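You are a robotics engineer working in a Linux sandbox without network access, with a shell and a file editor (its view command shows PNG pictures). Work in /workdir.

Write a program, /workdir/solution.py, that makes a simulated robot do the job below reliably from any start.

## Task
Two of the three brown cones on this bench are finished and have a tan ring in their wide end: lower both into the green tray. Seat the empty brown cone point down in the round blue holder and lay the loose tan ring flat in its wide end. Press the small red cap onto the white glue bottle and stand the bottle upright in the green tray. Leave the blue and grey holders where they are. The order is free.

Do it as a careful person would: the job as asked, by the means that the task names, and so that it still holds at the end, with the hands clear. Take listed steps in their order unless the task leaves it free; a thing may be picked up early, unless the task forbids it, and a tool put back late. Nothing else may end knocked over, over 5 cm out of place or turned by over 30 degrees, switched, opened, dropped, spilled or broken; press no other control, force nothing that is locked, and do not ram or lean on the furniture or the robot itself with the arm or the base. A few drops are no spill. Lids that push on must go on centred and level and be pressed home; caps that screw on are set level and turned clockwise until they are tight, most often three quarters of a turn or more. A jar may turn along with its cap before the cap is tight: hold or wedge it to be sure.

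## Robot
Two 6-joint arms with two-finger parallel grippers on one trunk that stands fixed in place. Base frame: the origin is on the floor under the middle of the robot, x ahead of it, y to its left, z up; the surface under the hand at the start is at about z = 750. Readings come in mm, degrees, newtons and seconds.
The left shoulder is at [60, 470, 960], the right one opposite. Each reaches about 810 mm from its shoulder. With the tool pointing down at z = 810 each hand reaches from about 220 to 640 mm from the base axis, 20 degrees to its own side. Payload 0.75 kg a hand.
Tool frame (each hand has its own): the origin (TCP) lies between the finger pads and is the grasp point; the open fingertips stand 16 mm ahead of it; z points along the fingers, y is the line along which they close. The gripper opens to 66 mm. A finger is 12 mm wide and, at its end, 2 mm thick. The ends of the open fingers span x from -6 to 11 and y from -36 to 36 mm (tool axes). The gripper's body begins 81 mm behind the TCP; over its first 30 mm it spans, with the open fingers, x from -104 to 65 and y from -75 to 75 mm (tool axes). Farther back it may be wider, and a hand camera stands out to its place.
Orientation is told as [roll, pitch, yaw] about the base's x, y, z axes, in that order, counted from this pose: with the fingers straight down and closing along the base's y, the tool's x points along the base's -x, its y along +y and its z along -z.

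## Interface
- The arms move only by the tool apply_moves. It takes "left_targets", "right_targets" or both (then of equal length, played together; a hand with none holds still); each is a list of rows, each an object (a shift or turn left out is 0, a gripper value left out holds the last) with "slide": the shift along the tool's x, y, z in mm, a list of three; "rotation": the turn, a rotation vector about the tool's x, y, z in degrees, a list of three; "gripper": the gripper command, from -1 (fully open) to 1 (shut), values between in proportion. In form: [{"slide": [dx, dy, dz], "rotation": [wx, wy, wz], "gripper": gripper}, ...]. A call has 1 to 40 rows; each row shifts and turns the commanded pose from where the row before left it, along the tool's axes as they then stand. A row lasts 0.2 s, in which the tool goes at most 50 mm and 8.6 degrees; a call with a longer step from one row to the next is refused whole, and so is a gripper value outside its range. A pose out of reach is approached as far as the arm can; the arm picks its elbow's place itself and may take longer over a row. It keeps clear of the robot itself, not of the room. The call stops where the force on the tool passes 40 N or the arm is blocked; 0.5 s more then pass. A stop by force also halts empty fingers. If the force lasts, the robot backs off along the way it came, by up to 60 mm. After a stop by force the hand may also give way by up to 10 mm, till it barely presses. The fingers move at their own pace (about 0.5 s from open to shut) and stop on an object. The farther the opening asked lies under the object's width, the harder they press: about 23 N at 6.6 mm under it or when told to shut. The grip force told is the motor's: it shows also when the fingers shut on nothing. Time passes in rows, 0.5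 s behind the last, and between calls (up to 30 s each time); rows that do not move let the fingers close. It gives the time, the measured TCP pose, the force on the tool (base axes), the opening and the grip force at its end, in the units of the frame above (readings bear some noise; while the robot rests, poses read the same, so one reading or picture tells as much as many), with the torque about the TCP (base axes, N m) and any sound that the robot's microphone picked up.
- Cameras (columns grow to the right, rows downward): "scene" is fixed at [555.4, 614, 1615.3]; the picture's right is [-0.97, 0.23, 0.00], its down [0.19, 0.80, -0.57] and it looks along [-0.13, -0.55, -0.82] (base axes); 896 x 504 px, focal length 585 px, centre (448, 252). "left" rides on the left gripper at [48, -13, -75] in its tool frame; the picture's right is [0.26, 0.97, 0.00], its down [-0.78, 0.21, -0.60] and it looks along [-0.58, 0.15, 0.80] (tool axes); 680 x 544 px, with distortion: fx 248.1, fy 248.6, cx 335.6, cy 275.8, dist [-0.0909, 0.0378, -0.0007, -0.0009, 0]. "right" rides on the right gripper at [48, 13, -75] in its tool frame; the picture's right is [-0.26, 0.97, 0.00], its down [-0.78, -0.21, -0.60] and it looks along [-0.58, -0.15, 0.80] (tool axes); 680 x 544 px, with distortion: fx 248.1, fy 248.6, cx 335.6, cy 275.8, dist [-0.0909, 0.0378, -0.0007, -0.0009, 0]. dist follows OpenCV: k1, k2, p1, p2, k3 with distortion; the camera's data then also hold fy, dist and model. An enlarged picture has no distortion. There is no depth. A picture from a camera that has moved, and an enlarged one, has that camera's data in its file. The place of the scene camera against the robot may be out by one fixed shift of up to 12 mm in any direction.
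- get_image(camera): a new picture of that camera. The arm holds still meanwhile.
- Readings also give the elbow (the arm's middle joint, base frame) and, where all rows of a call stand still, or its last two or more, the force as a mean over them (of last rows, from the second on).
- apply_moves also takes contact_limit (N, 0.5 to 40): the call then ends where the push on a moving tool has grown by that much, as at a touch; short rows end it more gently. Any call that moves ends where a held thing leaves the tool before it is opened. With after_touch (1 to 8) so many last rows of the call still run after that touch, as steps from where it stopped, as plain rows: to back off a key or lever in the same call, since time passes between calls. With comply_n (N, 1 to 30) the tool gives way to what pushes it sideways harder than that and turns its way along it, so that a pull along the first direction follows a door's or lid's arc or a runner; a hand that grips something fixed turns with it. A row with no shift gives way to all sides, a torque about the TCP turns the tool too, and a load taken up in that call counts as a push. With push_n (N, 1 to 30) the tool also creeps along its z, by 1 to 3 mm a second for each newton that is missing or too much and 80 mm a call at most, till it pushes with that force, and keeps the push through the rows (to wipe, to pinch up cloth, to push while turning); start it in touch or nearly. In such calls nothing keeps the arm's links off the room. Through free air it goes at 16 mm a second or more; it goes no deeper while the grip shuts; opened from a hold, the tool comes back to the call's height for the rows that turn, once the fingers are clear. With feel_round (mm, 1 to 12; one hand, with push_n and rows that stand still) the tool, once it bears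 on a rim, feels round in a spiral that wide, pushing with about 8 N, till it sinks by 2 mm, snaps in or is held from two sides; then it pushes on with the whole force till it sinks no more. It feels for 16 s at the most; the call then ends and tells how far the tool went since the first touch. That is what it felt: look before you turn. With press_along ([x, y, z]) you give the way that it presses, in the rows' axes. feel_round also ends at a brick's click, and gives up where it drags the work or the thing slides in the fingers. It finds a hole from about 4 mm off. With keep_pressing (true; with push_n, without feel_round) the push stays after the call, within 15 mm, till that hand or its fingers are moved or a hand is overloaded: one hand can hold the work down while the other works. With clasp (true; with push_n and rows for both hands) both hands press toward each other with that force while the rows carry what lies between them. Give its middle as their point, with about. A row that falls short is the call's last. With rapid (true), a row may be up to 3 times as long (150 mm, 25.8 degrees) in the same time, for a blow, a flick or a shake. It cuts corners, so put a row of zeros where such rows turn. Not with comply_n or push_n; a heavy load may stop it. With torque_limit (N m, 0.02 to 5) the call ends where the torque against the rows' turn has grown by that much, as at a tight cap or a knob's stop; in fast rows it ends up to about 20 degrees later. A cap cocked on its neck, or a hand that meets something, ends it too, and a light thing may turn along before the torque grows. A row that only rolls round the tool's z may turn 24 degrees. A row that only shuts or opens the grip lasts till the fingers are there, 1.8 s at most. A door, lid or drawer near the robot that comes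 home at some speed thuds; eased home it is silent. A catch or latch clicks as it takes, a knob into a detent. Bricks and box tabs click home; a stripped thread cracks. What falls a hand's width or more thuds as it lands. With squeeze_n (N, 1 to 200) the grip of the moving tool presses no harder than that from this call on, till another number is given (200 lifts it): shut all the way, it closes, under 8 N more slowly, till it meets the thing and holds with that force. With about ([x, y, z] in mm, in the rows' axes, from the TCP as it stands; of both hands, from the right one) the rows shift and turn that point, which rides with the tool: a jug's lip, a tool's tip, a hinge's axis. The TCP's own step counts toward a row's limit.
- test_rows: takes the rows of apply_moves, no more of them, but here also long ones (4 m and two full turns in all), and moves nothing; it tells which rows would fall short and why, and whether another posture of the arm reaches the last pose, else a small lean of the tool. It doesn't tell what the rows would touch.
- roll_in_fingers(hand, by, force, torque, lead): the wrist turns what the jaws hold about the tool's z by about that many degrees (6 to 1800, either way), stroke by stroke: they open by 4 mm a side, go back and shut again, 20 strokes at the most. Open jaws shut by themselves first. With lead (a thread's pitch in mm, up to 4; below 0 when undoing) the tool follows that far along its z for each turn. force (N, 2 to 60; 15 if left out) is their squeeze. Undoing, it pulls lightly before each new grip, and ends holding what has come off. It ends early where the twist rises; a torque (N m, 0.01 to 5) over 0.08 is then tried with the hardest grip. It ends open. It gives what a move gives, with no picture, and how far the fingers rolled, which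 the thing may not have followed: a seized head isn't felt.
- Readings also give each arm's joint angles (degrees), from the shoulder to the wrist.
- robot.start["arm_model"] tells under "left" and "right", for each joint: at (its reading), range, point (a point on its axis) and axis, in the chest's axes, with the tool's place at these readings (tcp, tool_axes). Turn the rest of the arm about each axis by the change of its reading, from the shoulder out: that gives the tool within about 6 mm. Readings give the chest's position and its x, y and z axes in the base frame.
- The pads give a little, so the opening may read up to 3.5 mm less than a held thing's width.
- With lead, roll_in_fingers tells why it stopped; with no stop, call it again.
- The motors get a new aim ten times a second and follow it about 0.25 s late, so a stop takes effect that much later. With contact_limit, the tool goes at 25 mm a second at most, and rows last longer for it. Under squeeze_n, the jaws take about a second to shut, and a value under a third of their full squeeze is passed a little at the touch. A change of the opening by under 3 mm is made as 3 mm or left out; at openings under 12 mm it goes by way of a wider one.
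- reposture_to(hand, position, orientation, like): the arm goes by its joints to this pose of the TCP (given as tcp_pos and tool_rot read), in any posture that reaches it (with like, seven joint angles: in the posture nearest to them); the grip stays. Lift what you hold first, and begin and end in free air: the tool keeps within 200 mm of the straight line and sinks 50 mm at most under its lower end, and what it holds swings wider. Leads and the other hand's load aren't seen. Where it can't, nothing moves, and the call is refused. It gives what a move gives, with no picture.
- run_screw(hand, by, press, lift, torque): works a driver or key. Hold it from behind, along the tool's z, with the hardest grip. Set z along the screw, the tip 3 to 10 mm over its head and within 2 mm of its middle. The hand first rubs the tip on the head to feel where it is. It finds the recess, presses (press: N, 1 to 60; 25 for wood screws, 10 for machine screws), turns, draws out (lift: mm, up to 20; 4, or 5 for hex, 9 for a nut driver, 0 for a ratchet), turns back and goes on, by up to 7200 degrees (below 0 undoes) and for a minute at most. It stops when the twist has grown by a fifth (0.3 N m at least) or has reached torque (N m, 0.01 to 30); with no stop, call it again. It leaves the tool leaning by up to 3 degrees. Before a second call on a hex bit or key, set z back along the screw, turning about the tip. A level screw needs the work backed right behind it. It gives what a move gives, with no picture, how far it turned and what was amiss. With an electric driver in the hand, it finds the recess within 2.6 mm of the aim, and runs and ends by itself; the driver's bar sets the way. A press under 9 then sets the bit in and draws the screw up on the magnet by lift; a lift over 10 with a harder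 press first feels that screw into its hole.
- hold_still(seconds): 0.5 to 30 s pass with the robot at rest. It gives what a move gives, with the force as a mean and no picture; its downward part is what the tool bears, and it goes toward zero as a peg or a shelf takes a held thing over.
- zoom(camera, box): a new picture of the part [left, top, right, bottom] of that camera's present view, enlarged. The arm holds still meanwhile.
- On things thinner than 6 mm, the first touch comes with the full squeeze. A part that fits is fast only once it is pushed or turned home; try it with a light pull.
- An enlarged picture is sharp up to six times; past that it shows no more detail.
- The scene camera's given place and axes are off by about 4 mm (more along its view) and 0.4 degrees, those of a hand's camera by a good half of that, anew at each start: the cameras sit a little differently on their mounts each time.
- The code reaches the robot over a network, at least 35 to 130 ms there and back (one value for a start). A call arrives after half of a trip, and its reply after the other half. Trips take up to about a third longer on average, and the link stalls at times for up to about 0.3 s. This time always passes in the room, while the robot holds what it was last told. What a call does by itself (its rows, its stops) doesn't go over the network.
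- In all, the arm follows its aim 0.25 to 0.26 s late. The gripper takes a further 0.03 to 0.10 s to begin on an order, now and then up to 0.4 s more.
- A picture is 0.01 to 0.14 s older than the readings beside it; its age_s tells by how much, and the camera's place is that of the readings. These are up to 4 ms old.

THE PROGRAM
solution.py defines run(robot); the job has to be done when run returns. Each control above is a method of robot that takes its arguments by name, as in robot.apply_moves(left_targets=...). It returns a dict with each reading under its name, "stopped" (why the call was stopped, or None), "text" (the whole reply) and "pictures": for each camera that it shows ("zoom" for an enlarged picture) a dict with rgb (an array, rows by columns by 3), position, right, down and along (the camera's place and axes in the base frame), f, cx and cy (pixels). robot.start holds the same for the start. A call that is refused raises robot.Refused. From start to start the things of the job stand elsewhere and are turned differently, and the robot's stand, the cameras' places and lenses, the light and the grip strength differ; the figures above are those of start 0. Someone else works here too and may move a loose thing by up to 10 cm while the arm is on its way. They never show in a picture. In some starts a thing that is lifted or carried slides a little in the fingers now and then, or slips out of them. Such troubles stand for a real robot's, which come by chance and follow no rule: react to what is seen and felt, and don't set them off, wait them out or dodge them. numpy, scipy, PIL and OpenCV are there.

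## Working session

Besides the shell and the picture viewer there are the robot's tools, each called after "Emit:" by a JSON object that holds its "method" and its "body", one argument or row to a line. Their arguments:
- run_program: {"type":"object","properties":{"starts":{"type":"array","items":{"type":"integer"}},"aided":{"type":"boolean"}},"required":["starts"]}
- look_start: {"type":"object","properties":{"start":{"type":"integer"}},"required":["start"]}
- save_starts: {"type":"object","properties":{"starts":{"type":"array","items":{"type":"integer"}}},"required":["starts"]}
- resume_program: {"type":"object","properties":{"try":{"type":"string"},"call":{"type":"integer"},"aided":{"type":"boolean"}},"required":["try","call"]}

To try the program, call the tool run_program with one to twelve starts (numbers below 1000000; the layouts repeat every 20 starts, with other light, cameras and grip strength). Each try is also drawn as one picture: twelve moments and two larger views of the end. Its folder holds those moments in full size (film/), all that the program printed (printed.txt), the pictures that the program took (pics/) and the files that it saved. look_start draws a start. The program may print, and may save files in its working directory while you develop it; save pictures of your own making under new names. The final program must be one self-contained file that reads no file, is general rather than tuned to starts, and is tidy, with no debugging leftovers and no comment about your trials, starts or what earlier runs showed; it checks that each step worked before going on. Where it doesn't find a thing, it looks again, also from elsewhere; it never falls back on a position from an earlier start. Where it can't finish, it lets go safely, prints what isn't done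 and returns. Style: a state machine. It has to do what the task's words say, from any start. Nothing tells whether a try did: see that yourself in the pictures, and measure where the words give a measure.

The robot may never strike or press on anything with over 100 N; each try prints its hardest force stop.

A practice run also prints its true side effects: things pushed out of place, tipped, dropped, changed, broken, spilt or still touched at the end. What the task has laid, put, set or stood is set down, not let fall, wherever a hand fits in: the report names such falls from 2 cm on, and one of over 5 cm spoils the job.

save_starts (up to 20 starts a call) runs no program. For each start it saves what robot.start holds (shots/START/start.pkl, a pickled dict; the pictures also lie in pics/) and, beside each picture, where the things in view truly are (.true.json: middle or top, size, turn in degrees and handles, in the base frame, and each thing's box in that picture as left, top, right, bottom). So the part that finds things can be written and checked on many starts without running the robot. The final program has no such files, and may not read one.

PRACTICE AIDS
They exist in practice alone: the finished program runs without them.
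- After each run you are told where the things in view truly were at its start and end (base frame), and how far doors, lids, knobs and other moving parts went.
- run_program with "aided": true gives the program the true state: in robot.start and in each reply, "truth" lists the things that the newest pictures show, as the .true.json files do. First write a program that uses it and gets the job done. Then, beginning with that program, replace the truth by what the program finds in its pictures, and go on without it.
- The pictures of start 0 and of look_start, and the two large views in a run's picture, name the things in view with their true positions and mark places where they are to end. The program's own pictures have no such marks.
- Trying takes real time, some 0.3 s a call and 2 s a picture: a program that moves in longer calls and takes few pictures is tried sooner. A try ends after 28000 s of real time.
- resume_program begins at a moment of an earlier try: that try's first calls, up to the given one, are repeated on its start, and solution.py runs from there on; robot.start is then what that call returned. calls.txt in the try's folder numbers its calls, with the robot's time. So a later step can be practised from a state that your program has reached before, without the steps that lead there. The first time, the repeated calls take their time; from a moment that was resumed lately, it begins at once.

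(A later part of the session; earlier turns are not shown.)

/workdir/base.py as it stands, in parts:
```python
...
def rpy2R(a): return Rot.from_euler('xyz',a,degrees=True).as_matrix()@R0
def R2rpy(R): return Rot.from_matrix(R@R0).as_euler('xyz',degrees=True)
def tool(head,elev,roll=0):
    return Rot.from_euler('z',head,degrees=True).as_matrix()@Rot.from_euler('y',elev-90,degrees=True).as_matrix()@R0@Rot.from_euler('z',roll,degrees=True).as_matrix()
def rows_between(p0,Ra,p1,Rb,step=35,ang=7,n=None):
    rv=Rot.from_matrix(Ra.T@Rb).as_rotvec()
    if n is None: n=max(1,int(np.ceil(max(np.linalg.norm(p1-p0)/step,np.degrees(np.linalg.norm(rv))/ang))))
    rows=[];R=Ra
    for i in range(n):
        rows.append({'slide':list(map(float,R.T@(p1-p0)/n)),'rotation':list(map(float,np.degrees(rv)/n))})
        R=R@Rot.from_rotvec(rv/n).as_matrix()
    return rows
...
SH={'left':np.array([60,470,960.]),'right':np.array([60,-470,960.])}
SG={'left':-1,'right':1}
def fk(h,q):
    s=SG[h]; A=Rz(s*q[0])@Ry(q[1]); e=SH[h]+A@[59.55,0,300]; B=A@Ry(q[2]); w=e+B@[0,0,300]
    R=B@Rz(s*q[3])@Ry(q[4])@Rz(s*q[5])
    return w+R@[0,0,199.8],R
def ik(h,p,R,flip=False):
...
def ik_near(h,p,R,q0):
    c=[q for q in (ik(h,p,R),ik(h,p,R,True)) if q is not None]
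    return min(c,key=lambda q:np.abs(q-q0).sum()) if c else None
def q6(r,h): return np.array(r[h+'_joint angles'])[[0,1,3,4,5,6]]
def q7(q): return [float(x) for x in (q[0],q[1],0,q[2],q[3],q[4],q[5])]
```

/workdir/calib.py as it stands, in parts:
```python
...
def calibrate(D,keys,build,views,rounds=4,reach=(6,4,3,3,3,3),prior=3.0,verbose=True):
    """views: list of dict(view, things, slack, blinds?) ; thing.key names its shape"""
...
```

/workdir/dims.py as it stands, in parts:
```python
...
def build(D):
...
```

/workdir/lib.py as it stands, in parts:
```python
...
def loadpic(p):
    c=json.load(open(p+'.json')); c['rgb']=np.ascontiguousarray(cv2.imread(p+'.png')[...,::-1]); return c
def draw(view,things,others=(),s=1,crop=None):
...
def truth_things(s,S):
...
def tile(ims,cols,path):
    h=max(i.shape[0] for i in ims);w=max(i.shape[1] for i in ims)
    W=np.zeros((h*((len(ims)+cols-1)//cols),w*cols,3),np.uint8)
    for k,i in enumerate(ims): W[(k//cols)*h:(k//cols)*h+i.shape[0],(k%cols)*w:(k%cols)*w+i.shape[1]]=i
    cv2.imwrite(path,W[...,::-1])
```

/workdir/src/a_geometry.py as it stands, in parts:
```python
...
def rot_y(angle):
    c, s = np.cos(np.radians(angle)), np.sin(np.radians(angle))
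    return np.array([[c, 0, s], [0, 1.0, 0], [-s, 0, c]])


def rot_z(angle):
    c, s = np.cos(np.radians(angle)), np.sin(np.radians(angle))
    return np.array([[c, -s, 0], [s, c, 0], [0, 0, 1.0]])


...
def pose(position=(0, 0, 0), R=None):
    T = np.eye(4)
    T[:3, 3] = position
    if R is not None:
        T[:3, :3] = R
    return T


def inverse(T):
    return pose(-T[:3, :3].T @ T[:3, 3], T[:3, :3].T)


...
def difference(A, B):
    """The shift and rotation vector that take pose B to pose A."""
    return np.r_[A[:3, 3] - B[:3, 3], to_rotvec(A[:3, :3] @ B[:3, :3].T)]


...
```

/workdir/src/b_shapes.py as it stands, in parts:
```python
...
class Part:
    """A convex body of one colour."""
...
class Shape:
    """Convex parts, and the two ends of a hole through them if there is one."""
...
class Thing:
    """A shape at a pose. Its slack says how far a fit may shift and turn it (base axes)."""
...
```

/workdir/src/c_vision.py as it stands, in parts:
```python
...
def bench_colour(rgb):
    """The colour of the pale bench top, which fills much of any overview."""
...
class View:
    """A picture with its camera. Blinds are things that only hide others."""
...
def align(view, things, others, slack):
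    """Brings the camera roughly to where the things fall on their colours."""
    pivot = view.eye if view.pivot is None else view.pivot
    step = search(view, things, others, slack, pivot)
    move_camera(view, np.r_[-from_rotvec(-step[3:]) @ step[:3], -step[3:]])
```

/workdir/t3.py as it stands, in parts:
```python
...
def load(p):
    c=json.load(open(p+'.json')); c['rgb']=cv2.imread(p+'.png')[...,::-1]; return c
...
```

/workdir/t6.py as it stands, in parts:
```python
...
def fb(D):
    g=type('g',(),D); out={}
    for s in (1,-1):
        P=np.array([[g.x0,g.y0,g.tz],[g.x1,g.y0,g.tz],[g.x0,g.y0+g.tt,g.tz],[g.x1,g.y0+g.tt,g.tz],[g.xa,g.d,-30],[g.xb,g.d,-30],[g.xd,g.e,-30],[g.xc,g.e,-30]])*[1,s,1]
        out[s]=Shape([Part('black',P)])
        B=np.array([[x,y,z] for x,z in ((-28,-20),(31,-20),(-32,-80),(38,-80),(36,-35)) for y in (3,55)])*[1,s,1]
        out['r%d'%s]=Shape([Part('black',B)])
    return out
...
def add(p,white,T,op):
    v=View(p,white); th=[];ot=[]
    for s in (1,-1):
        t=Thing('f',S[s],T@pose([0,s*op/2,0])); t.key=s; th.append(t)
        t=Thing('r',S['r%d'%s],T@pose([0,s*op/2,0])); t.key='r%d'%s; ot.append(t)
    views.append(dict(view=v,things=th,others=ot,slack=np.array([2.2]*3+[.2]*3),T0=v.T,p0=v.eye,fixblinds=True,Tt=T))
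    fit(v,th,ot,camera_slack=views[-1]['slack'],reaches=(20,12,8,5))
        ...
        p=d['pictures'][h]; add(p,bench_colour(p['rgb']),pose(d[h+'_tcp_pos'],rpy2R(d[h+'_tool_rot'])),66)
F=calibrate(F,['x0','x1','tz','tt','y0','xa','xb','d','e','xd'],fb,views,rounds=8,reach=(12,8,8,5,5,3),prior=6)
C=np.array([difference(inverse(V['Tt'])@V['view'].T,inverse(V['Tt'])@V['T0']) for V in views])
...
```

View /workdir/pics/m.png

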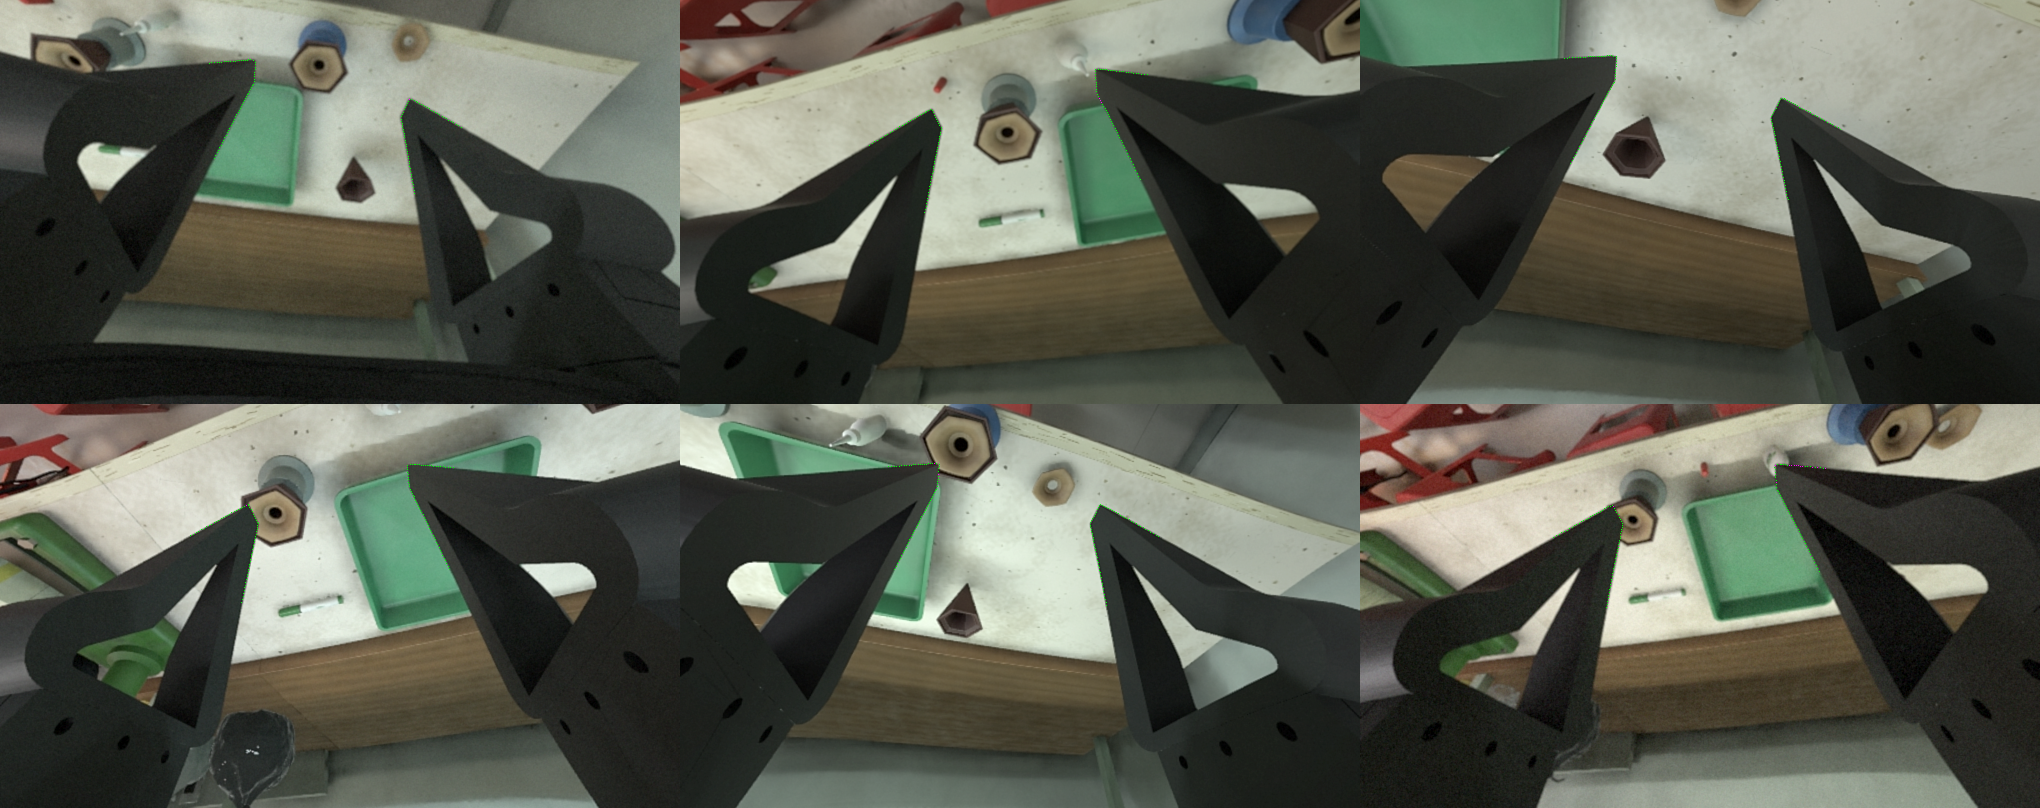

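```bash
cd /workdir; sed -i "s/^F=dict.*/F=dict(x0=-1,x1=9,tz=16,tt=1.7,y0=0,xa=-15,xb=22,d=4,e=21,xd=19,xc=-8)/; s/calibrate(F,\['x0','x1','tz','tt','y0',/calibrate(F,['x0','x1','tz','tt',/; s/rounds=8/rounds=10/" t6.py; cat >> t6.py <<'E'
S=fb(F); views=[]
log=pickle.load(open('runs/004_start5/log.pkl','rb'))
white=bench_colour(pickle.load(open('shots/5/start.pkl','rb'))['pictures']['left']['rgb'])
for tag,h,last,r in [l for l in log if l[0] in('pic','zoom')][:12]:
    p=list(r['pictures'].values())[0]
    T=pose(last[h+'_tcp_pos'],rpy2R(last[h+'_tool_rot']))
    nom=np.array([[0.2561, -0.7758, -0.5766, 47.8], [0.9666, 0.2056, 0.1527, -12.5], [0.0, -0.5965, 0.8026, -74.6], [0.0, 0.0, 0.0, 1.0]])
    Tc=View(p,white).T; T=Tc@inverse(nom)
    add(p,white,T,last[h+'_opening']); V=views[-1]
    print(tag,last[h+'_opening'],difference(inverse(V['Tt'])@V['view'].T,inverse(V['Tt'])@V['T0']),[round(t.quality,2) for t in V['things']])
E
python3 t6.py | tail -17
cat > t7.py <<'E'
from calib import *
D.update(tX=129,tY=154,tC=18,tL=44,tx=117,ty=142)
S=build(D); views=[]
def addscene(p,white,s,T=None):
    v=View(p,white); T0=v.T; th=truth_things(s,S)
    for t in th: t.key=[k for k in S if S[k] is t.shape][0]
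    sl=np.array([7,7,7,.4,.4,.4])
    if T is None:
        align(v,[t for t in th if t.name not in('glue bottle','grey')],th,sl); fit(v,th,camera_slack=sl)
    else: v.T=T; fit(v,th,camera_slack=np.array([1,1,1,.02,.02,.02]),reaches=(10,6,4))
    views.append(dict(view=v,things=th,slack=sl,T0=T0,p0=T0[:3,3])); return v
for s in range(20):
    p=pickle.load(open(f'shots/{s}/start.pkl','rb'))['pictures']['scene']; v=addscene(p,bench_colour(p['rgb']),s)
    if s==5:
        for i in range(1,7): addscene(loadpic(f'runs/002_start5/pics/00{i}_zoom'),bench_colour(p['rgb']),5,v.T)
keys=[k for k in D if k not in ('bz','bz2','bz3','cz0','cz1','nz0','kz1','kz2')]
D=calibrate(D,keys,build,views,rounds=6)
print(np.mean([difference(V['view'].T,V['T0']) for V in views],0)); pickle.dump(D,open('D1.pkl','wb'))
E
python3 t7.py | tail -4
```

```text
9 step 0.04 {1: 0.03, -1: 0.04}
x0=-0.7(0.4) x1=9.0(0.4) tz=16.3(0.3) tt=1.6(0.2) xa=-16.5(0.5) xb=21.4(0.4) d=4.1(0.1) e=24.0(1.5) xd=17.6(0.5)
[ 0.13 -0.04  0.05  0.02  0.   -0.06] [-0.12  0.28 -0.12 -0.04 -0.    0.06] [2.12 1.47 1.94 0.09 0.03 0.15]
[[0.2561, -0.7758, -0.5766, 47.7423], [0.9666, 0.2056, 0.1527, -12.4681], [0.0, -0.5965, 0.8026, -74.7229], [0.0, 0.0, 0.0, 1.0]]
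[[-0.2559, -0.7758, -0.5768, 47.8675], [0.9667, -0.2053, -0.1527, 12.5137], [0.0001, -0.5966, 0.8025, -74.49], [0.0, 0.0, 0.0, 1.0]]
pic 66.0 [ 1.79 -0.17 -5.08  0.04 -0.02 -0.04] [1.0, 1.0]
zoom 66.0 [ 1.99 -0.36 -5.75  0.07 -0.03 -0.05] [1.0, 1.0]
pic 49.9 [ 1.57 -0.1  -4.6   0.04 -0.   -0.05] [1.0, 1.0]
zoom 49.9 [ 1.83 -0.29 -5.43  0.1  -0.01 -0.06] [1.0, 1.0]
pic 32.9 [ 1.3  -0.03 -3.89  0.03  0.01 -0.04] [1.0, 1.0]
zoom 32.9 [ 1.67 -0.27 -5.1   0.1   0.01 -0.08] [1.0, 1.0]
pic 17.0 [ 0.84  0.   -2.57 -0.05 -0.    0.  ] [0.99, 0.0]
zoom 17.0 [ 1.77 -0.42 -5.01 -0.   -0.01 -0.02] [1.0, 0.0]
pic 0.0 [ 0.  0.  0.  0. -0.  0.] [0.0, 0.0]
zoom 0.0 [ 0.  0.  0. -0. -0. -0.] [0.0, 0.0]
pic 66.0 [ 1.79 -0.17 -5.07  0.04 -0.02 -0.05] [1.0, 1.0]
zoom 66.0 [ 1.98 -0.36 -5.75  0.07 -0.03 -0.06] [1.0, 1.0]
4 step 0.53 {'cone': 0.24, 'blue': 0.18, 'tray': 0.28, 'grey': 0.17, 'ring': 0.49, 'bottle': 0.5, 'cap': 0.51}
5 step 1.46 {'cone': 0.23, 'blue': 0.18, 'tray': 0.31, 'grey': 0.16, 'ring': 0.47, 'bottle': 0.51, 'cap': 0.36}
cR=39.9(0.0) cH=97.3(0.1) cr=3.0(0.4) cz=2.2(0.9) hB=39.8(0.0) hb=6.0(0.2) h1=28.5(0.4) h2=27.4(0.1) hH=49.9(0.5) tX=129.8(0.1) tY=154.8(0.1) tC=20.3(0.3) tH=49.2(0.2) tL=44.9(0.4) tx=113.0(0.2) ty=142.7(0.3) tc=11.6(0.5) rC=32.2(0.2) rF=29.4(0.1) rZ=15.2(0.7) rFz=14.7(0.7) rT=1.3(1.3) rb=17.7(0.3) rh=7.7(0.1) rhz=2.0(0.3) k0=6.0(0.1) k1=5.7(0.1) k2=4.5(0.5) k3=5.2(0.7) kH=30.9(0.8) bX=16.8(0.1) bY=10.9(0.1) bC=12.1(0.3) bX2=15.3(0.2) bY2=9.8(0.2) bN=6.8(0.5) cl=7.6(0.1) n0=3.8(0.1) n1=1.1(0.1) bH=108.3(0.5)
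[-0.18 -2.09  3.79  0.17 -0.09 -0.03]
```

```bash
cd /workdir; cat base.py > solution.py; cat >> solution.py <<'E'
def run(robot):
    s=robot.start; log=[]
    st={h:(np.array(s[h+'_tcp_pos']),rpy2R(s[h+'_tool_rot'])) for h in ('left','right')}
    last={h:s for h in st}; qc={h:q6(s,h) for h in st}
    def nat(h,p,R):
        c=[q for q in (ik(h,p,R),ik(h,p,R,True)) if q is not None and abs(q[3])<=90 and -104<q[4]<126 and q[1]<68 and abs(q[5])<170 and q[2]>22]
        return c[0] if c else None
    def goq(h,q):
        q0=qc[h]; n=1
        while True:
            P=[fk(h,q0+(q-q0)*k/n) for k in range(n+1)]
            if max(np.linalg.norm(a[0]-b[0]) for a,b in zip(P,P[1:]))<40 and np.abs(q-q0).max()/n<8 and max(np.degrees(Rot.from_matrix(a[1].T@b[1]).magnitude()) for a,b in zip(P,P[1:]))<8: break
            n+=1
        P[0]=st[h]; rows=[]
        for a,b in zip(P,P[1:]): rows+=rows_between(*a,*b,step=49,ang=8.5)
        for i in range(0,len(rows),39):
            r=robot.apply_moves(**{h+'_targets':rows[i:i+39]+[{}]})
        st[h]=P[-1]; dq=q6(r,h)-q
        extra=[l for l in r['text'].split('\n') if 'short' in l or 'stop' in l]
        log.append(('move',h,q0,q,q6(last[h],h),{k:v for k,v in r.items() if k not in('truth','arm_model')}))
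        last[h]=r; qc[h]=q
        if np.abs(dq).max()>4 or extra:
            print('OFF',h,q0.round(),q.round(),dq.round(1),extra)
            if np.abs(dq).max()>8 or extra:
                r=robot.reposture_to(hand=h,position=st[h][0].tolist(),orientation=R2rpy(st[h][1]).tolist(),like=q7(q)); last[h]=r
    def go(h,p,R,fix=0):
        p=np.array(p,float); q=nat(h,p,R)
        if q is None: print('no ik',p); return False
        goq(h,q)
        for i in range(fix):
            goq(h,qc[h]+q-q6(last[h],h))
        return True
    def pic(h,zoom=None):
        r=robot.get_image(camera=h); log.append(('pic',h,{k:v for k,v in last[h].items() if k!='truth'},r))
    T={}
    for t in s['truth']:
        if 'centre' in t: T.setdefault(t['name'],[]).append(np.array(t['centre']))
    tray=T['green packing tray'][0]
    rng=np.random.default_rng(int(abs(tray[1])))
    for h in ('left','right'):
        sg=-SG[h]; o='right' if h=='left' else 'left'
        go(o,[250,-sg*560,1100],tool(-sg*25,80))
        k=0
        while k<22:
            p=np.array([rng.uniform(330,620),tray[1]+sg*rng.uniform(-60,330),rng.uniform(965,1020)])
            head=np.degrees(np.arctan2(p[1]-SH[h][1],p[0]-60))+rng.uniform(-30,30)
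            R=tool(head,[90,70,50,20][k%4]+rng.uniform(-5,5))
            q=nat(h,p,R)
            if q is None or abs(q[4])<12: continue
            path=[fk(h,qc[h]+(q-qc[h])*t)[0] for t in np.linspace(0,1,12)]
            if min(x[2] for x in path)<945: continue
            goq(h,q); pic(h); k+=1
            for j in range(2):
                goq(h,qc[h]+rng.choice([-1,1],6)*np.array([1.5,0,2,2.5,2.5,3])+np.array([0,-3.5 if j==0 else 3.5,0,0,0,0]))
        tg=['tan ring','brown cone'] if h=='left' else ['glue bottle','glue bottle cap']
        for name in tg:
            if name not in T: continue
            c=T[name][0]; head=np.degrees(np.arctan2(c[1]-SH[h][1],c[0]-60))
            for dip,dh,back,z in ([(90,0,-25,800),(75,20,0,810),(62,-25,10,800)] if name=='tan ring' else [(65,0,25,905),(20,0,80,840)] if name=='brown cone' else [(75,0,20,900),(20,0,85,850)]):
                R=tool(head+dh,dip); p=c-back*tool(head+dh,0)[:,2]
                if go(h,[p[0],p[1],1000],R):
                    go(h,[p[0],p[1],(z+1000)/2],R); go(h,[p[0],p[1],z+10],R,1); pic(h); go(h,[p[0],p[1],(z+1000)/2],R); go(h,[p[0],p[1],1000],R)
    pickle.dump(log,open('log.pkl','wb'))
E
```

```text
(no output)
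```

Emit:
{"method": "run_program", "body": {
  "starts": [5,10,7],
  "aided": true
}}

```text
start 5: the simulator could not run this start; take another

start 10: the simulator could not run this start; take another

start 7: the simulator could not run this start; take another
```

```bash
cd /workdir; ls -la runs runs/00[5-9]* | head -50; for d in runs/00[5-9]*; do tail -3 $d/printed.txt $d/calls.txt; done; df -h /workdir | tail -1; free -m
```

```text
runs:
total 32
drwxr-xr-x 8 agent agent 4096 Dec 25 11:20 .
drwxr-xr-x 7 agent agent 4096 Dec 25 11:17 ..
drwxr-xr-x 4 agent agent 4096 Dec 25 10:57 002_start5
drwxr-xr-x 4 agent agent 4096 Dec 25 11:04 003_start5
drwxr-xr-x 4 agent agent 4096 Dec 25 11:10 004_start5
drwxr-xr-x 4 agent agent 4096 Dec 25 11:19 005_start10
drwxr-xr-x 4 agent agent 4096 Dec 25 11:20 005_start5
drwxr-xr-x 4 agent agent 4096 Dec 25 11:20 005_start7

runs/005_start10:
total 36
drwxr-xr-x 4 agent agent  4096 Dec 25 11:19 .
drwxr-xr-x 8 agent agent  4096 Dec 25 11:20 ..
drwxr-xr-x 2 agent agent 12288 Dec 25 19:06 .link
drwxr-xr-x 2 agent agent  4096 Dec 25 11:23 pics
-rw-r--r-- 1 agent agent   268 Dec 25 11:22 printed.txt
-rw-r--r-- 1 agent agent  5805 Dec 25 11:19 solution.py

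runs/005_start5:
total 28
drwxr-xr-x 4 agent agent 4096 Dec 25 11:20 .
drwxr-xr-x 8 agent agent 4096 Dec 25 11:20 ..
drwxr-xr-x 2 agent agent 4096 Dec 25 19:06 .link
drwxr-xr-x 2 agent agent 4096 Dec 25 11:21 pics
-rw-r--r-- 1 agent agent 1441 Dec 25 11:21 printed.txt
-rw-r--r-- 1 agent agent 5805 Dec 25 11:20 solution.py

runs/005_start7:
total 24
drwxr-xr-x 4 agent agent 4096 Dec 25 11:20 .
drwxr-xr-x 8 agent agent 4096 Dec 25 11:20 ..
drwxr-xr-x 2 agent agent 4096 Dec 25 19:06 .link
drwxr-xr-x 2 agent agent 4096 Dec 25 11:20 pics
-rw-r--r-- 1 agent agent    0 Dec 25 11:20 printed.txt
-rw-r--r-- 1 agent agent 5805 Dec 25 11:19 solution.py
/dev/vda        252G  1.6G   80G   2% /
               total        used        free      shared  buff/cache   available
Mem:            3987         295        3766          13          99        3692
Swap:              0           0           0tail: option used in invalid context -- 3
tail: option used in invalid context -- 3
tail: option used in invalid context -- 3
```

```bash
cd /workdir; for d in runs/005*; do echo $d; cut -c1-220 $d/printed.txt | tail -n 8; ls $d/pics | grep png | tr '\n' ' '; echo; ls $d/.link | wc -l; ls -t $d/.link | head -3; done; ps aux | grep -c python; ps aux --sort=-%cpu | head -4 | cut -c1-150
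```

```text
runs/005_start10
OFF left [  6. -18. 137.  49.  40. -64.] [ 62.  15. 106.  57. -14. -52.] [-14.5  -9.5   8.8  -3.1  14.2  -2.1] ["left hand out of reach, approached as far as the arm can: row 9 (row 9: the arm can't take that pose from t
000_left.png 000_right.png 000_scene.png 004_left.png 008_left.png 013_left.png 018_left.png 023_left.png 027_left.png 032_left.png 037_left.png 042_left.png 046_left.png 051_left.png 056_left.png 061_left.png 065_left.png 070_left.png 075_left.png 080_left.png 084_left.png 089_left.png 095_left.png 100_left.png 104_left.png 113_left.png 121_left.png 129_left.png 137_left.png 145_left.png 151_right.png 155_right.png 
272
end
call134
call133
runs/005_start5
OFF left [51. 46. 36. -9. 77. 23.] [53. 42. 34. -7. 79. 20.] [-3.6  7.1 -3.4  1.6  4.   1.5] ['stops so far: 2, the hardest at 40 N']
OFF left [53. 42. 34. -7. 79. 20.] [51. 46. 36. -9. 77. 17.] [-0.1  3.  -2.   0.8  1.4  0.1] ['stops so far: 3, the hardest at 40 N']
OFF left [51. 46. 36. -9. 77. 17.] [ 36.   4. 108.  -0.  29.   0.] [ 0.1  3.6 -0.3 -0.2  0.4  0.1] ['stops so far: 3, the hardest at 40 N']
OFF left [ 36.   4. 108.  -0.  29.   0.] [ 34.   0. 110.   2.  26.   3.] [ 0.   2.1 -0.1  0.4  0.4 -0.5] ['stops so far: 3, the hardest at 40 N']
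OFF left [ 34.   0. 110.   2.  26.   3.] [ 36.   4. 108.  -0.  24.   0.] [-0.1  0.   0.9 -0.3  0.3  0.4] ['stops so far: 3, the hardest at 40 N']
OFF left [ 36.   4. 108.  -0.  24.   0.] [ 56.  48.  57. -70.  14.  74.] [-0.1 -0.3  2.2 -1.9  0.   2.1] ['stops so far: 3, the hardest at 40 N']
OFF left [ 56.  48.  57. -70.  14.  74.] [ 54.  45.  59. -72.  11.  77.] [ 0.1  3.5 -0.4  1.4  0.4 -1.5] ['stops so far: 3, the hardest at 40 N']
OFF left [ 54.  45.  59. -72.  11.  77.] [ 53.  48.  61. -70.   9.  74.] [-0.2  0.6 -0.3  1.5 -0.1 -1.5] ['stops so far: 3, the hardest at 40 N']
000_left.png 000_right.png 000_scene.png 004_left.png 008_left.png 013_left.png 018_left.png 023_left.png 027_left.png 032_left.png 037_left.png 042_left.png 048_left.png 056_left.png 064_left.png 
120
end
call58
call57
runs/005_start7
000_left.png 000_right.png 000_scene.png 004_left.png 008_left.png 013_left.png 018_left.png 
38
end
call17
call16
2
USER       PID %CPU %MEM    VSZ   RSS TTY      STAT START   TIME COMMAND
root      1069  0.3  0.0      0     0 ?        I    11:02   1:45 [kdamond.0]
root         1  0.1  0.3  64748 12908 ?        S<Ll 10:46   0:52 /process_api --firecracker-init --addr 0.0.0.0:2024 --max-ws-buffer-size 32768 --bloc
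```

```bash
cd /workdir; cat >> dims.py <<'E'
def finger(side):
    blade=np.array([[x,y,16.3] for x in(-0.7,9.0) for y in(0,1.6)]+[[-16.5,4.1,-30],[21.4,4.1,-30],[17.6,24,-30],[-8,24,-30]])
    root=np.array([[-15.5,3,-26],[21.5,3,-26],[20,24,-26],[20,60,-34],[31,3,-42],[31,60,-42],[35,3,-56],[35,60,-56],[-28,4,-52],[-20,60,-52],[-28,4,-81],[35,3,-81],[35,60,-81],[-20,60,-81]])
    return Shape([Part('black',blade*[1,side,1])]),Shape([Part('black',root*[1,side,1])])
FING={s:finger(s) for s in(1,-1)}
BAR=Shape([Part('black',np.array([[x,y,z] for x in(-104,15) for y in(-75,75) for z in(-66,-110)]))])
NOM={'left':np.array([[0.2561, -0.7758, -0.5766, 47.8], [0.9666, 0.2056, 0.1527, -12.5], [0.0, -0.5965, 0.8026, -74.6], [0,0,0,1.]]),
 'right':np.array([[-0.2561, -0.7758, -0.5766, 47.8], [0.9666, -0.2056, -0.1527, 12.5], [0.0, -0.5965, 0.8026, -74.6], [0,0,0,1.]])}
for k in NOM: NOM[k][:3,:3]=Rotation.from_matrix(NOM[k][:3,:3]).as_matrix()
def hand_things(T,op):
    return [Thing('blade',FING[s][0],T@pose([0,s*op/2,0])) for s in(1,-1)],[Thing('root',FING[s][1],T@pose([0,s*op/2,0])) for s in(1,-1)]+[Thing('bar',BAR,T)]
def mount(h,p,white,op=66):
    v=View(p,white); v.T=NOM[h].copy(); b,r=hand_things(np.eye(4),op)
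    fit(v,b,r[:2],camera_slack=np.array([8]*3+[.2]*3),reaches=(20,12,8,5,3,3))
    return v.T
E
cat > t8.py <<'E'
from calib import *
import base,os
D=pickle.load(open('D1.pkl','rb')); D.update(k0=6.2,k1=6.2,k2=4.9,k3=2.8,kH=33,kz2=30,rb=14,rT=2.5,rhz=3,cz=1)
S=build(D); views=[]; ims=[]
for run,s in (('005_start10',10),('005_start5',5),('005_start7',7),('003_start5',5)):
    d=pickle.load(open(f'shots/{s}/start.pkl','rb'))
    for h in ('left','right'):
        white=bench_colour(d['pictures'][h]['rgb']); M=mount(h,d['pictures'][h],white)
        for f in sorted(glob.glob(f'runs/{run}/pics/*_{h}.png')):
            v=View(loadpic(f[:-4]),white); Tr=v.T@inverse(NOM[h]); v.T=Tr@M; v.pivot=Tr[:3,3].copy()
            b,r=hand_things(Tr,66); v.blinds=b+r; T0=v.T
            th=truth_things(s,S)
            for t in th: t.key=[k for k in S if S[k] is t.shape][0]
            sl=np.array([7,7,7,3,3,3.])
            for k in range(2): align(v,[t for t in th if t.name not in('glue bottle','grey')],th,sl/(1+k))
            fit(v,th,camera_slack=sl,reaches=(10,8,5,3,3))
            Tt=v.T@inverse(M); e=difference(Tt,Tr); q=base.ik_near(h,Tr[:3,3],Tr[:3,:3],np.zeros(6))
            Q=np.average([t.quality for t in th],weights=[t.seen+1e-6 for t in th])
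            print(run[4:],h[0],os.path.basename(f)[:3],q.round().astype(int),e[:3].round(1),'rot tool',(Tr[:3,:3].T@e[3:]).round(1),'base',e[3:].round(1),'Q %.2f %.1f'%(Q,sum(t.seen for t in th)))
            if Q>0.6: views.append(dict(view=v,things=th,slack=sl,T0=T0,p0=Tr[:3,3],Tr=Tr,M=M,h=h,run=run,q=q,f=f))
            if os.path.basename(f)[:3] in('013','121','137') : ims.append(draw(v,th))
for V in views: V['view'].maps={}
pickle.dump([dict(Tr=V['Tr'],Tt=V['view'].T@inverse(V['M']),M=V['M'],h=V['h'],run=V['run'],q=V['q'],f=V['f']) for V in views],open('E.pkl','wb'))
tile(ims[:3],3,'pics/m.png')
E
timeout 500 python3 t8.py | sed 's/  */ /g'
```

```text
start10 l 000 [40 5 80 0 96 40] [-2.9 -2.2 2.9] rot tool [ 3.9 1.1 -1.9] base [-3.9 1.1 1.9] Q 0.77 7.0
start10 l 004 [28 26 64 0 91 -1] [-1.7 -1.1 2.1] rot tool [ 3.7 -2. -2.3] base [-4.2 0.1 2.4] Q 0.76 5.1
start10 l 008 [ 36 2 99 5 60 -16] [-1.8 -0.2 3.7] rot tool [ 2.3 -2.9 -4. ] base [-4.5 0.8 3.1] Q 0.75 5.1
start10 l 013 [ 20 23 74 10 47 -16] [0.7 3.2 8.8] rot tool [ 1.2 -2. -4.7] base [-4.3 0.2 3.1] Q 0.82 0.8
start10 l 018 [ 31 18 109 46 -18 -38] [ 1.2 18.9 1.3] rot tool [-3.2 -0.9 -4.6] base [-3.1 0. 4.7] Q 1.00 0.3
start10 l 023 [ 37 5 95 -1 85 -16] [-1.6 -3.2 1.3] rot tool [ 3.5 -2.8 -2.3] base [-4.2 0.9 2.7] Q 0.71 3.6
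start10 l 027 [ 25 -11 123 8 55 -28] [1.8 0.2 3.4] rot tool [ 2.3 -3.2 -4.1] base [-4.5 0.4 3.4] Q 0.83 3.9
start10 l 032 [ 48 9 99 8 35 -13] [2.1 2.6 6. ] rot tool [ 1.1 -2.1 -5.1] base [-4. 2.1 3.4] Q 0.88 3.5
start10 l 037 [ 30 27 91 -80 -26 68] [ 0.5 -0.7 6.3] rot tool [-1.8 -2.5 -4.1] base [-3.8 1.3 3.2] Q 0.97 0.2
start10 l 042 [ 25 -5 109 0 77 -22] [-3.6 -3.5 1.2] rot tool [ 2.4 -3.5 -3.5] base [-4.2 -0.7 3.5] Q 0.81 3.3
start10 l 046 [ 19 19 80 9 67 -31] [-0.2 1. 5.4] rot tool [ 1.8 -3.1 -3.8] base [-4.2 0. 3.1] Q 0.79 2.5
start10 l 051 [58 21 87 -3 30 4] [2.7 3.7 5.8] rot tool [ 1.3 -1.6 -5.1] base [-3.8 2.7 3. ] Q 0.95 2.2
start10 l 056 [ 59 19 111 -13 -21 11] [11.5 8.7 8.3] rot tool [-1.9 -1.7 -5. ] base [-3.3 2.8 3.6] Q 0.93 1.1
start10 l 061 [ 19 6 93 1 81 -30] [-0.8 -1.1 1.4] rot tool [ 2.5 -3.7 -3. ] base [-4.5 -0.5 3. ] Q 0.85 3.7
start10 l 065 [ 36 -7 111 -1 60 5] [-0.1 -1.5 3.5] rot tool [ 3.3 -1.1 -4.1] base [-4.3 1.3 3.1] Q 0.80 6.1
start10 l 070 [ 41 26 70 -25 54 43] [-0.4 4.2 0.5] rot tool [ 2.7 0.9 -4.6] base [-4.8 1.6 2. ] Q 0.95 1.5
start10 l 075 [ 35 13 114 -75 -42 55] [ 6.7 7.1 10.9] rot tool [-1.3 -3.4 -3.9] base [-4. 2.6 2.5] Q 0.86 0.8
start10 l 080 [ 30 38 42 -1 103 -15] [-1.3 -0.3 1.6] rot tool [ 3.2 -2.8 -1.6] base [-4.2 0.2 1.7] Q 0.88 4.7
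start10 l 084 [ 28 38 49 7 80 -27] [0.7 1.8 3.2] rot tool [ 2.5 -3.7 -2.8] base [-4.8 0.4 2.1] Q 0.90 2.9
start10 l 089 [ 7 -17 133 45 40 -70] [5. 7.1 7.4] rot tool [-1. -3.1 -4.8] base [-3.9 -0.2 4.3] Q 0.77 4.9
start10 l 095 [ 62 15 107 57 -13 -51] [10.7 14.3 3. ] rot tool [-2.3 -0.6 -5.2] base [-2.9 2.5 4.2] Q 1.00 0.7
start10 l 100 [ 44 38 43 0 103 4] [-2.7 -0.9 1.9] rot tool [ 3.9 -1.7 -1.5] base [-4. 1.1 1.8] Q 0.78 5.3
start10 l 104 [ 35 -14 122 -2 56 5] [-1.2 -1.9 3.4] rot tool [ 3.1 -1.3 -4.3] base [-4.3 1. 3.2] Q 0.79 5.5
start10 l 113 [ 17 25 107 0 49 0] [ 0.8 -0.5 0.9] rot tool [ 2.2 -1.9 -5. ] base [-2.6 -1.2 5. ] Q 0.81 1.3
start10 l 121 [ 20 15 123 -13 29 34] [-1.2 -1.3 0.1] rot tool [-0.9 -2.1 -3.6] base [ 0. -2.1 3.7] Q 0.77 1.0
start10 l 129 [ 8 14 134 60 18 -90] [ 3. 11.5 3. ] rot tool [-2. -1.6 -5.8] base [-1.8 -0.5 6.1] Q 0.76 2.3
start10 l 137 [25 29 80 0 46 0] [1.8 3.5 3.6] rot tool [ 2.2 -1.6 -5.2] base [-4.5 0.3 3.8] Q 0.70 1.2
start10 l 145 [ 25 30 126 0 -46 0] [ 1.7 15.4 5.6] rot tool [-7.7 -1.3 -6.3] base [-3.5 0.3 9.4] Q 0.85 1.3
start10 r 000 [52 20 73 0 88 52] [-5.5 4.9 0.7] rot tool [-3. 1.8 -0.3] base [3. 1.8 0.3] Q 0.82 5.0
start10 r 151 [40 21 71 2 91 18] [-4.6 4.2 -0.5] rot tool [-3.8 -0.5 -0.5] base [3.7 0.9 0.2] Q 0.92 4.4
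start10 r 155 [22 41 46 -5 79 23] [-3.6 3.4 -0.1] rot tool [-2.9 -0.6 0.5] base [ 2.9 -0.6 0.2] Q 0.64 0.3
start5 l 000 [53 22 69 0 89 53] [ 0.3 -3.1 -0.7] rot tool [-0.7 -2.1 -0.8] base [ 0.7 -2.1 0.7] Q 0.80 4.9
start5 l 004 [36 31 62 1 88 28] [-1. -1.1 -1.2] rot tool [-1.2 -2.1 -0.7] base [ 0.9 -2.2 0.7] Q 0.83 3.2
start5 l 008 [50 29 64 2 72 -8] [-0.3 -2.8 -0.7] rot tool [-1.7 -0.7 -0.1] base [ 0.3 -1.7 0.5] Q 0.73 4.1
start5 l 013 [38 11 96 1 37 -1] [-2.6 -4.4 1.6] rot tool [-1.1 -0.8 0.7] base [ 0.5 -1.4 0.1] Q 0.81 5.2
start5 l 018 [ 44 42 59 58 27 -65] [-5. -4.2 -3.9] rot tool [-0.8 0.4 0.8] base [ 0.7 -0.9 0.4] Q 0.93 1.0
start5 l 023 [42 6 92 -1 78 18] [ 0.3 -4. 1.1] rot tool [-1.9 -1.3 -0.5] base [ 1.1 -2. 0.7] Q 0.84 3.2
start5 l 027 [ 27 47 28 5 91 -18] [-2.2 -1.9 1.3] rot tool [-2.2 -0.4 -0.8] base [ 1.1 -1.6 1.4] Q 0.73 2.2
start5 l 032 [ 45 15 92 23 34 -33] [-3.1 -3.6 -1.8] rot tool [-1.2 -0.3 0.8] base [ 0.4 -1.4 0.2] Q 0.78 5.2
start5 l 037 [ 42 1 125 31 -12 -27] [-9. -9.9 6.1] rot tool [ 0.3 -1. 1. ] base [ 0. -1.3 -0.7] Q 0.72 2.1
start5 l 042 [30 51 26 -2 99 27] [ 1.1 -9.6 -3.2] rot tool [-4.1 -1.6 -1.8] base [ 3.8 -1.7 2.1] Q 0.64 1.4
start5 l 048 [48 50 33 -7 81 24] [-2. -3.5 -1.2] rot tool [-1.5 -1.7 -0.5] base [ 0.5 -2.1 0.9] Q 0.88 2.5
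start5 l 056 [ 36 6 108 0 29 0] [-2.4 -4. 1.3] rot tool [-0.8 -1. 0.7] base [ 0.3 -1.4 -0.1] Q 0.79 4.7
start5 l 064 [ 56 49 57 -69 14 73] [-11.4 -8.9 -1.2] rot tool [ 0.5 -0.7 1.1] base [ 0.1 -1.1 -0.8] Q 0.97 0.5
start5 r 000 [ 50 8 71 0 102 50] [-3.8 -4. -1.9] rot tool [0.2 1.3 1.4] base [-0.2 1.3 -1.4] Q 0.68 6.0
start7 l 000 [52 15 75 0 91 52] [ 1.5 -1.3 2. ] rot tool [ 0.6 0.3 -0.1] base [-0.6 0.3 0.1] Q 0.83 4.9
start7 l 004 [ 32 30 55 2 90 -14] [-0.6 -0.5 0.7] rot tool [ 0.2 -1.1 -0.2] base [-0.9 -0.6 0.2] Q 0.87 3.9
start7 l 008 [40 31 62 -9 72 32] [ -4.6 -11.5 -4. ] rot tool [-3.2 -2.2 -1.3] base [ 2.2 -2.6 2.2] Q 0.74 2.2
start7 l 013 [ 35 19 84 19 44 -30] [-0.7 -0.1 1.7] rot tool [-0.5 -1.1 -0.3] base [-0.8 -0.8 0.5] Q 0.81 4.1
start7 l 018 [ 49 1 134 21 -28 -15] [0.7 1.1 2.9] rot tool [-0.8 -0.4 -0.8] base [-0.7 -0. 1. ] Q 0.65 2.1
start7 r 000 [41 10 87 0 84 41] [ 0.7 3.4 -0.9] rot tool [ 0.2 -0.8 0.3] base [-0.2 -0.8 -0.3] Q 0.83 5.4
start5 l 000 [53 22 69 0 89 53] [ 0.3 -3.1 -0.7] rot tool [-0.7 -2.1 -0.8] base [ 0.7 -2.1 0.7] Q 0.80 4.9
start5 l 029 [43 39 52 0 89 13] [ 0.1 -1.7 -1.8] rot tool [-1.6 -1.3 -0.8] base [ 0.7 -1.9 0.8] Q 0.84 4.4
start5 l 032 [29 27 96 0 59 -1] [ 1.3 -1. -0.1] rot tool [-1. -0.5 -0. ] base [ 0.7 -0.9 -0. ] Q 0.87 1.4
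start5 l 035 [29 30 98 0 51 -1] [ 0.4 -2.1 1.1] rot tool [-1.6 -0.1 0.1] base [ 1.3 -0.9 -0. ] Q 0.78 1.2
start5 l 038 [32 32 79 -1 40 3] [-3.1 -2.9 1.9] rot tool [-1.1 -0.7 0.5] base [ 0.7 -1.2 0.1] Q 0.81 1.3
start5 l 041 [ 32 30 98 -41 2 43] [-3.6 -5.9 1.9] rot tool [ 1.2 -0.7 0.8] base [-0.5 -0.6 -1.4] Q 0.77 1.3
start5 l 044 [ 67 13 114 -74 29 96] [-7.2 -7.8 -0.1] rot tool [ 0.8 -0.8 0.9] base [-0.3 -0.8 -1.2] Q 0.78 6.2
start5 l 047 [ 69 18 121 76 -33 -49] [-8.6 -7.2 -0.8] rot tool [ 1.1 -0.2 0.7] base [-0.1 -0.1 -1.3] Q 0.76 6.3
start5 r 000 [ 50 8 71 0 102 50] [-3.8 -4. -1.9] rot tool [0.2 1.3 1.4] base [-0.2 1.3 -1.4] Q 0.68 6.0
```

View /workdir/pics/m.png

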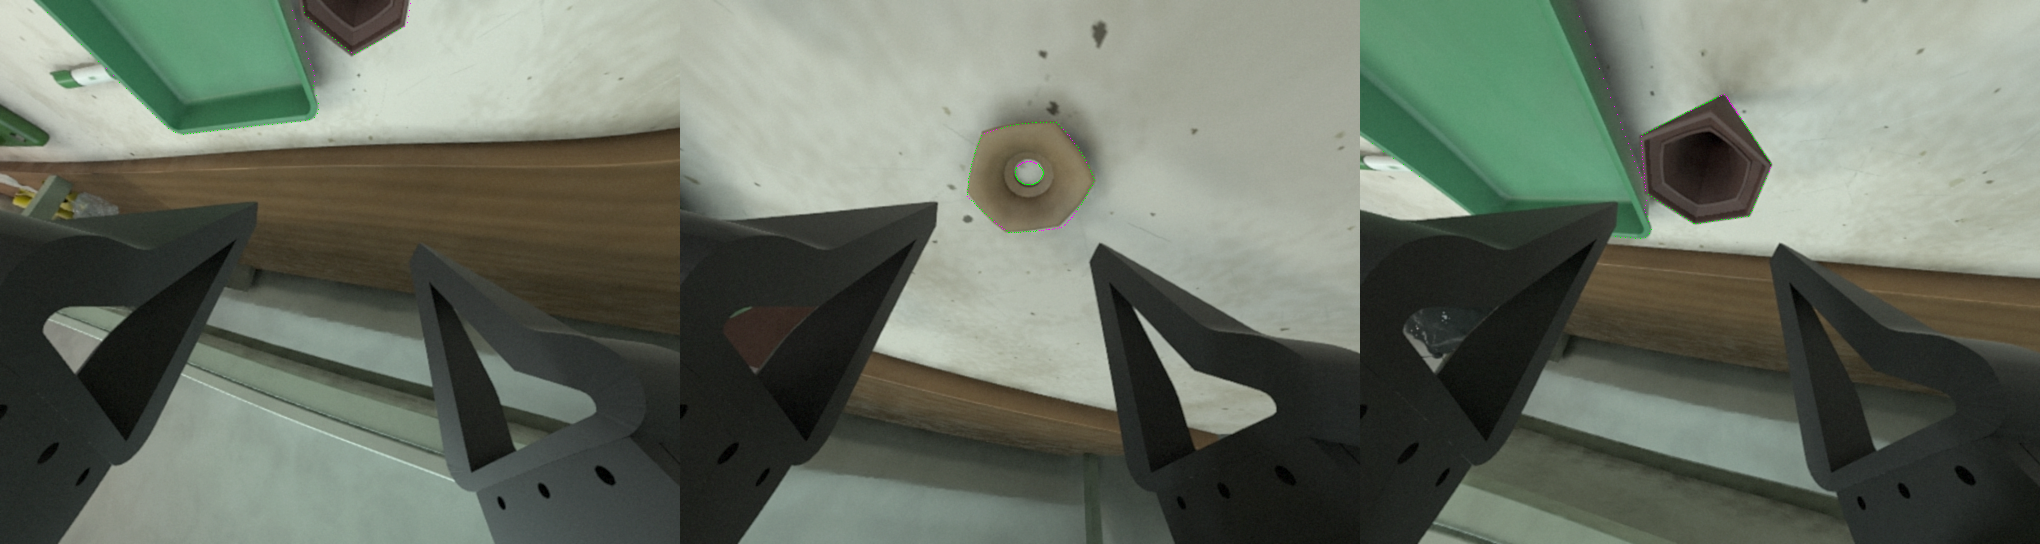

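```bash
cd /workdir; cat > t9.py <<'E'
from lib import *
import base
E_=pickle.load(open('E.pkl','rb'))
def feats(h,q):
    s=base.SG[h]; A0=rot_z(s*q[0]); A=A0@rot_y(q[1]); sh=base.SH[h]; e=sh+A@[59.55,0,300]; B=A@rot_y(q[2]); w=e+B@[0,0,300]
    C=B@rot_z(s*q[3]); R=C@rot_y(q[4])@rot_z(s*q[5]); p=w+R@[0,0,199.8]
    def tw(ax,pt): return np.r_[np.radians(np.cross(ax,p-pt)),ax]
    J=[tw(UP,sh),tw(A0[:,1],sh),tw(A0[:,1],e),tw(B[:,2],w),tw(C[:,1],w),tw(R[:,2],w)]
    J+=[np.r_[x,0,0,0] for x in np.eye(3)]+[tw(np.eye(3)[0],sh),tw(np.eye(3)[1],sh)]
    J+=[np.r_[R[:,k],0,0,0] for k in range(3)]+[tw(R[:,0],p),tw(R[:,1],p)]
    return np.array(J).T
for key,s in (('start10',10),('start5',5)):
    rows=[x for x in E_ if x['run'].endswith(key) and x['h']=='left' and x['f'][-12:-9] not in(['013','018','037','075','095','113','121','137','145'] if s==10 else ['042','064','032','035','038','041','018'])]
    J=np.array([feats('left',x['q']) for x in rows]); e=np.array([difference(x['Tt'],x['Tr']) for x in rows]); w=np.array([1,1,1,3,3,3.])
    for name,idx in (('joints',range(6)),('joints+shift',range(9)),('joints+base',range(11)),('all',range(16))):
        idx=list(idx); A=(J[:,:,idx]*w[:,None]).reshape(-1,len(idx)); b=(e*w).ravel()
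        x=np.linalg.solve(A.T@A+0.02*np.eye(len(idx)),A.T@b); r=e-J[:,:,idx]@x
        print(key,len(rows),name,x.round(1),'res',r.std(0).round(2))
E
python3 t9.py
```

```text
start10 19 joints [ 1.3 -1.1  1.1 -3.7 -1.6 -1. ] res [1.61 1.16 1.54 0.18 0.24 0.19]
start10 19 joints+shift [ 1.2 -0.2 -0.2 -3.8 -1.4 -1.1 -4.1  4.4 -0.6] res [1.2  0.64 0.69 0.18 0.23 0.17]
start10 19 joints+base [ 1.2  0.3 -0.2 -3.6 -1.4 -1.1 -4.7  3.9 -0.2 -0.4 -0.2] res [1.12 0.54 0.63 0.17 0.25 0.16]
start10 19 all [ 1.2  0.1 -0.1 -3.6 -1.4 -1.1 -3.6  4.1  1.5 -0.3  0.   0.5 -0.5  0.6 -0.  -0.3] res [1.06 0.56 0.55 0.17 0.24 0.16]
start5 13 joints [-1.1 -0.   0.1  2.2 -0.7 -1.9] res [1.27 1.45 2.04 0.33 0.37 0.21]
start5 13 joints+shift [-0.4  0.4 -0.5  2.  -0.6 -1.3 -5.9 -1.9 -0.4] res [1.21 1.12 1.83 0.21 0.36 0.16]
start5 13 joints+base [-0.5 -0.5 -0.7  1.8 -0.6 -1.3 -5.4 -0.6 -0.2  1.   0.5] res [1.42 1.03 1.37 0.3  0.25 0.17]
start5 13 all [-0.3 -0.7 -0.8  1.7 -0.3 -1.2 -7.2 -2.  -0.6  1.6  0.6 -1.6  0.4 -2.5  0.5 -0.4] res [0.85 1.12 1.26 0.28 0.25 0.17]
```

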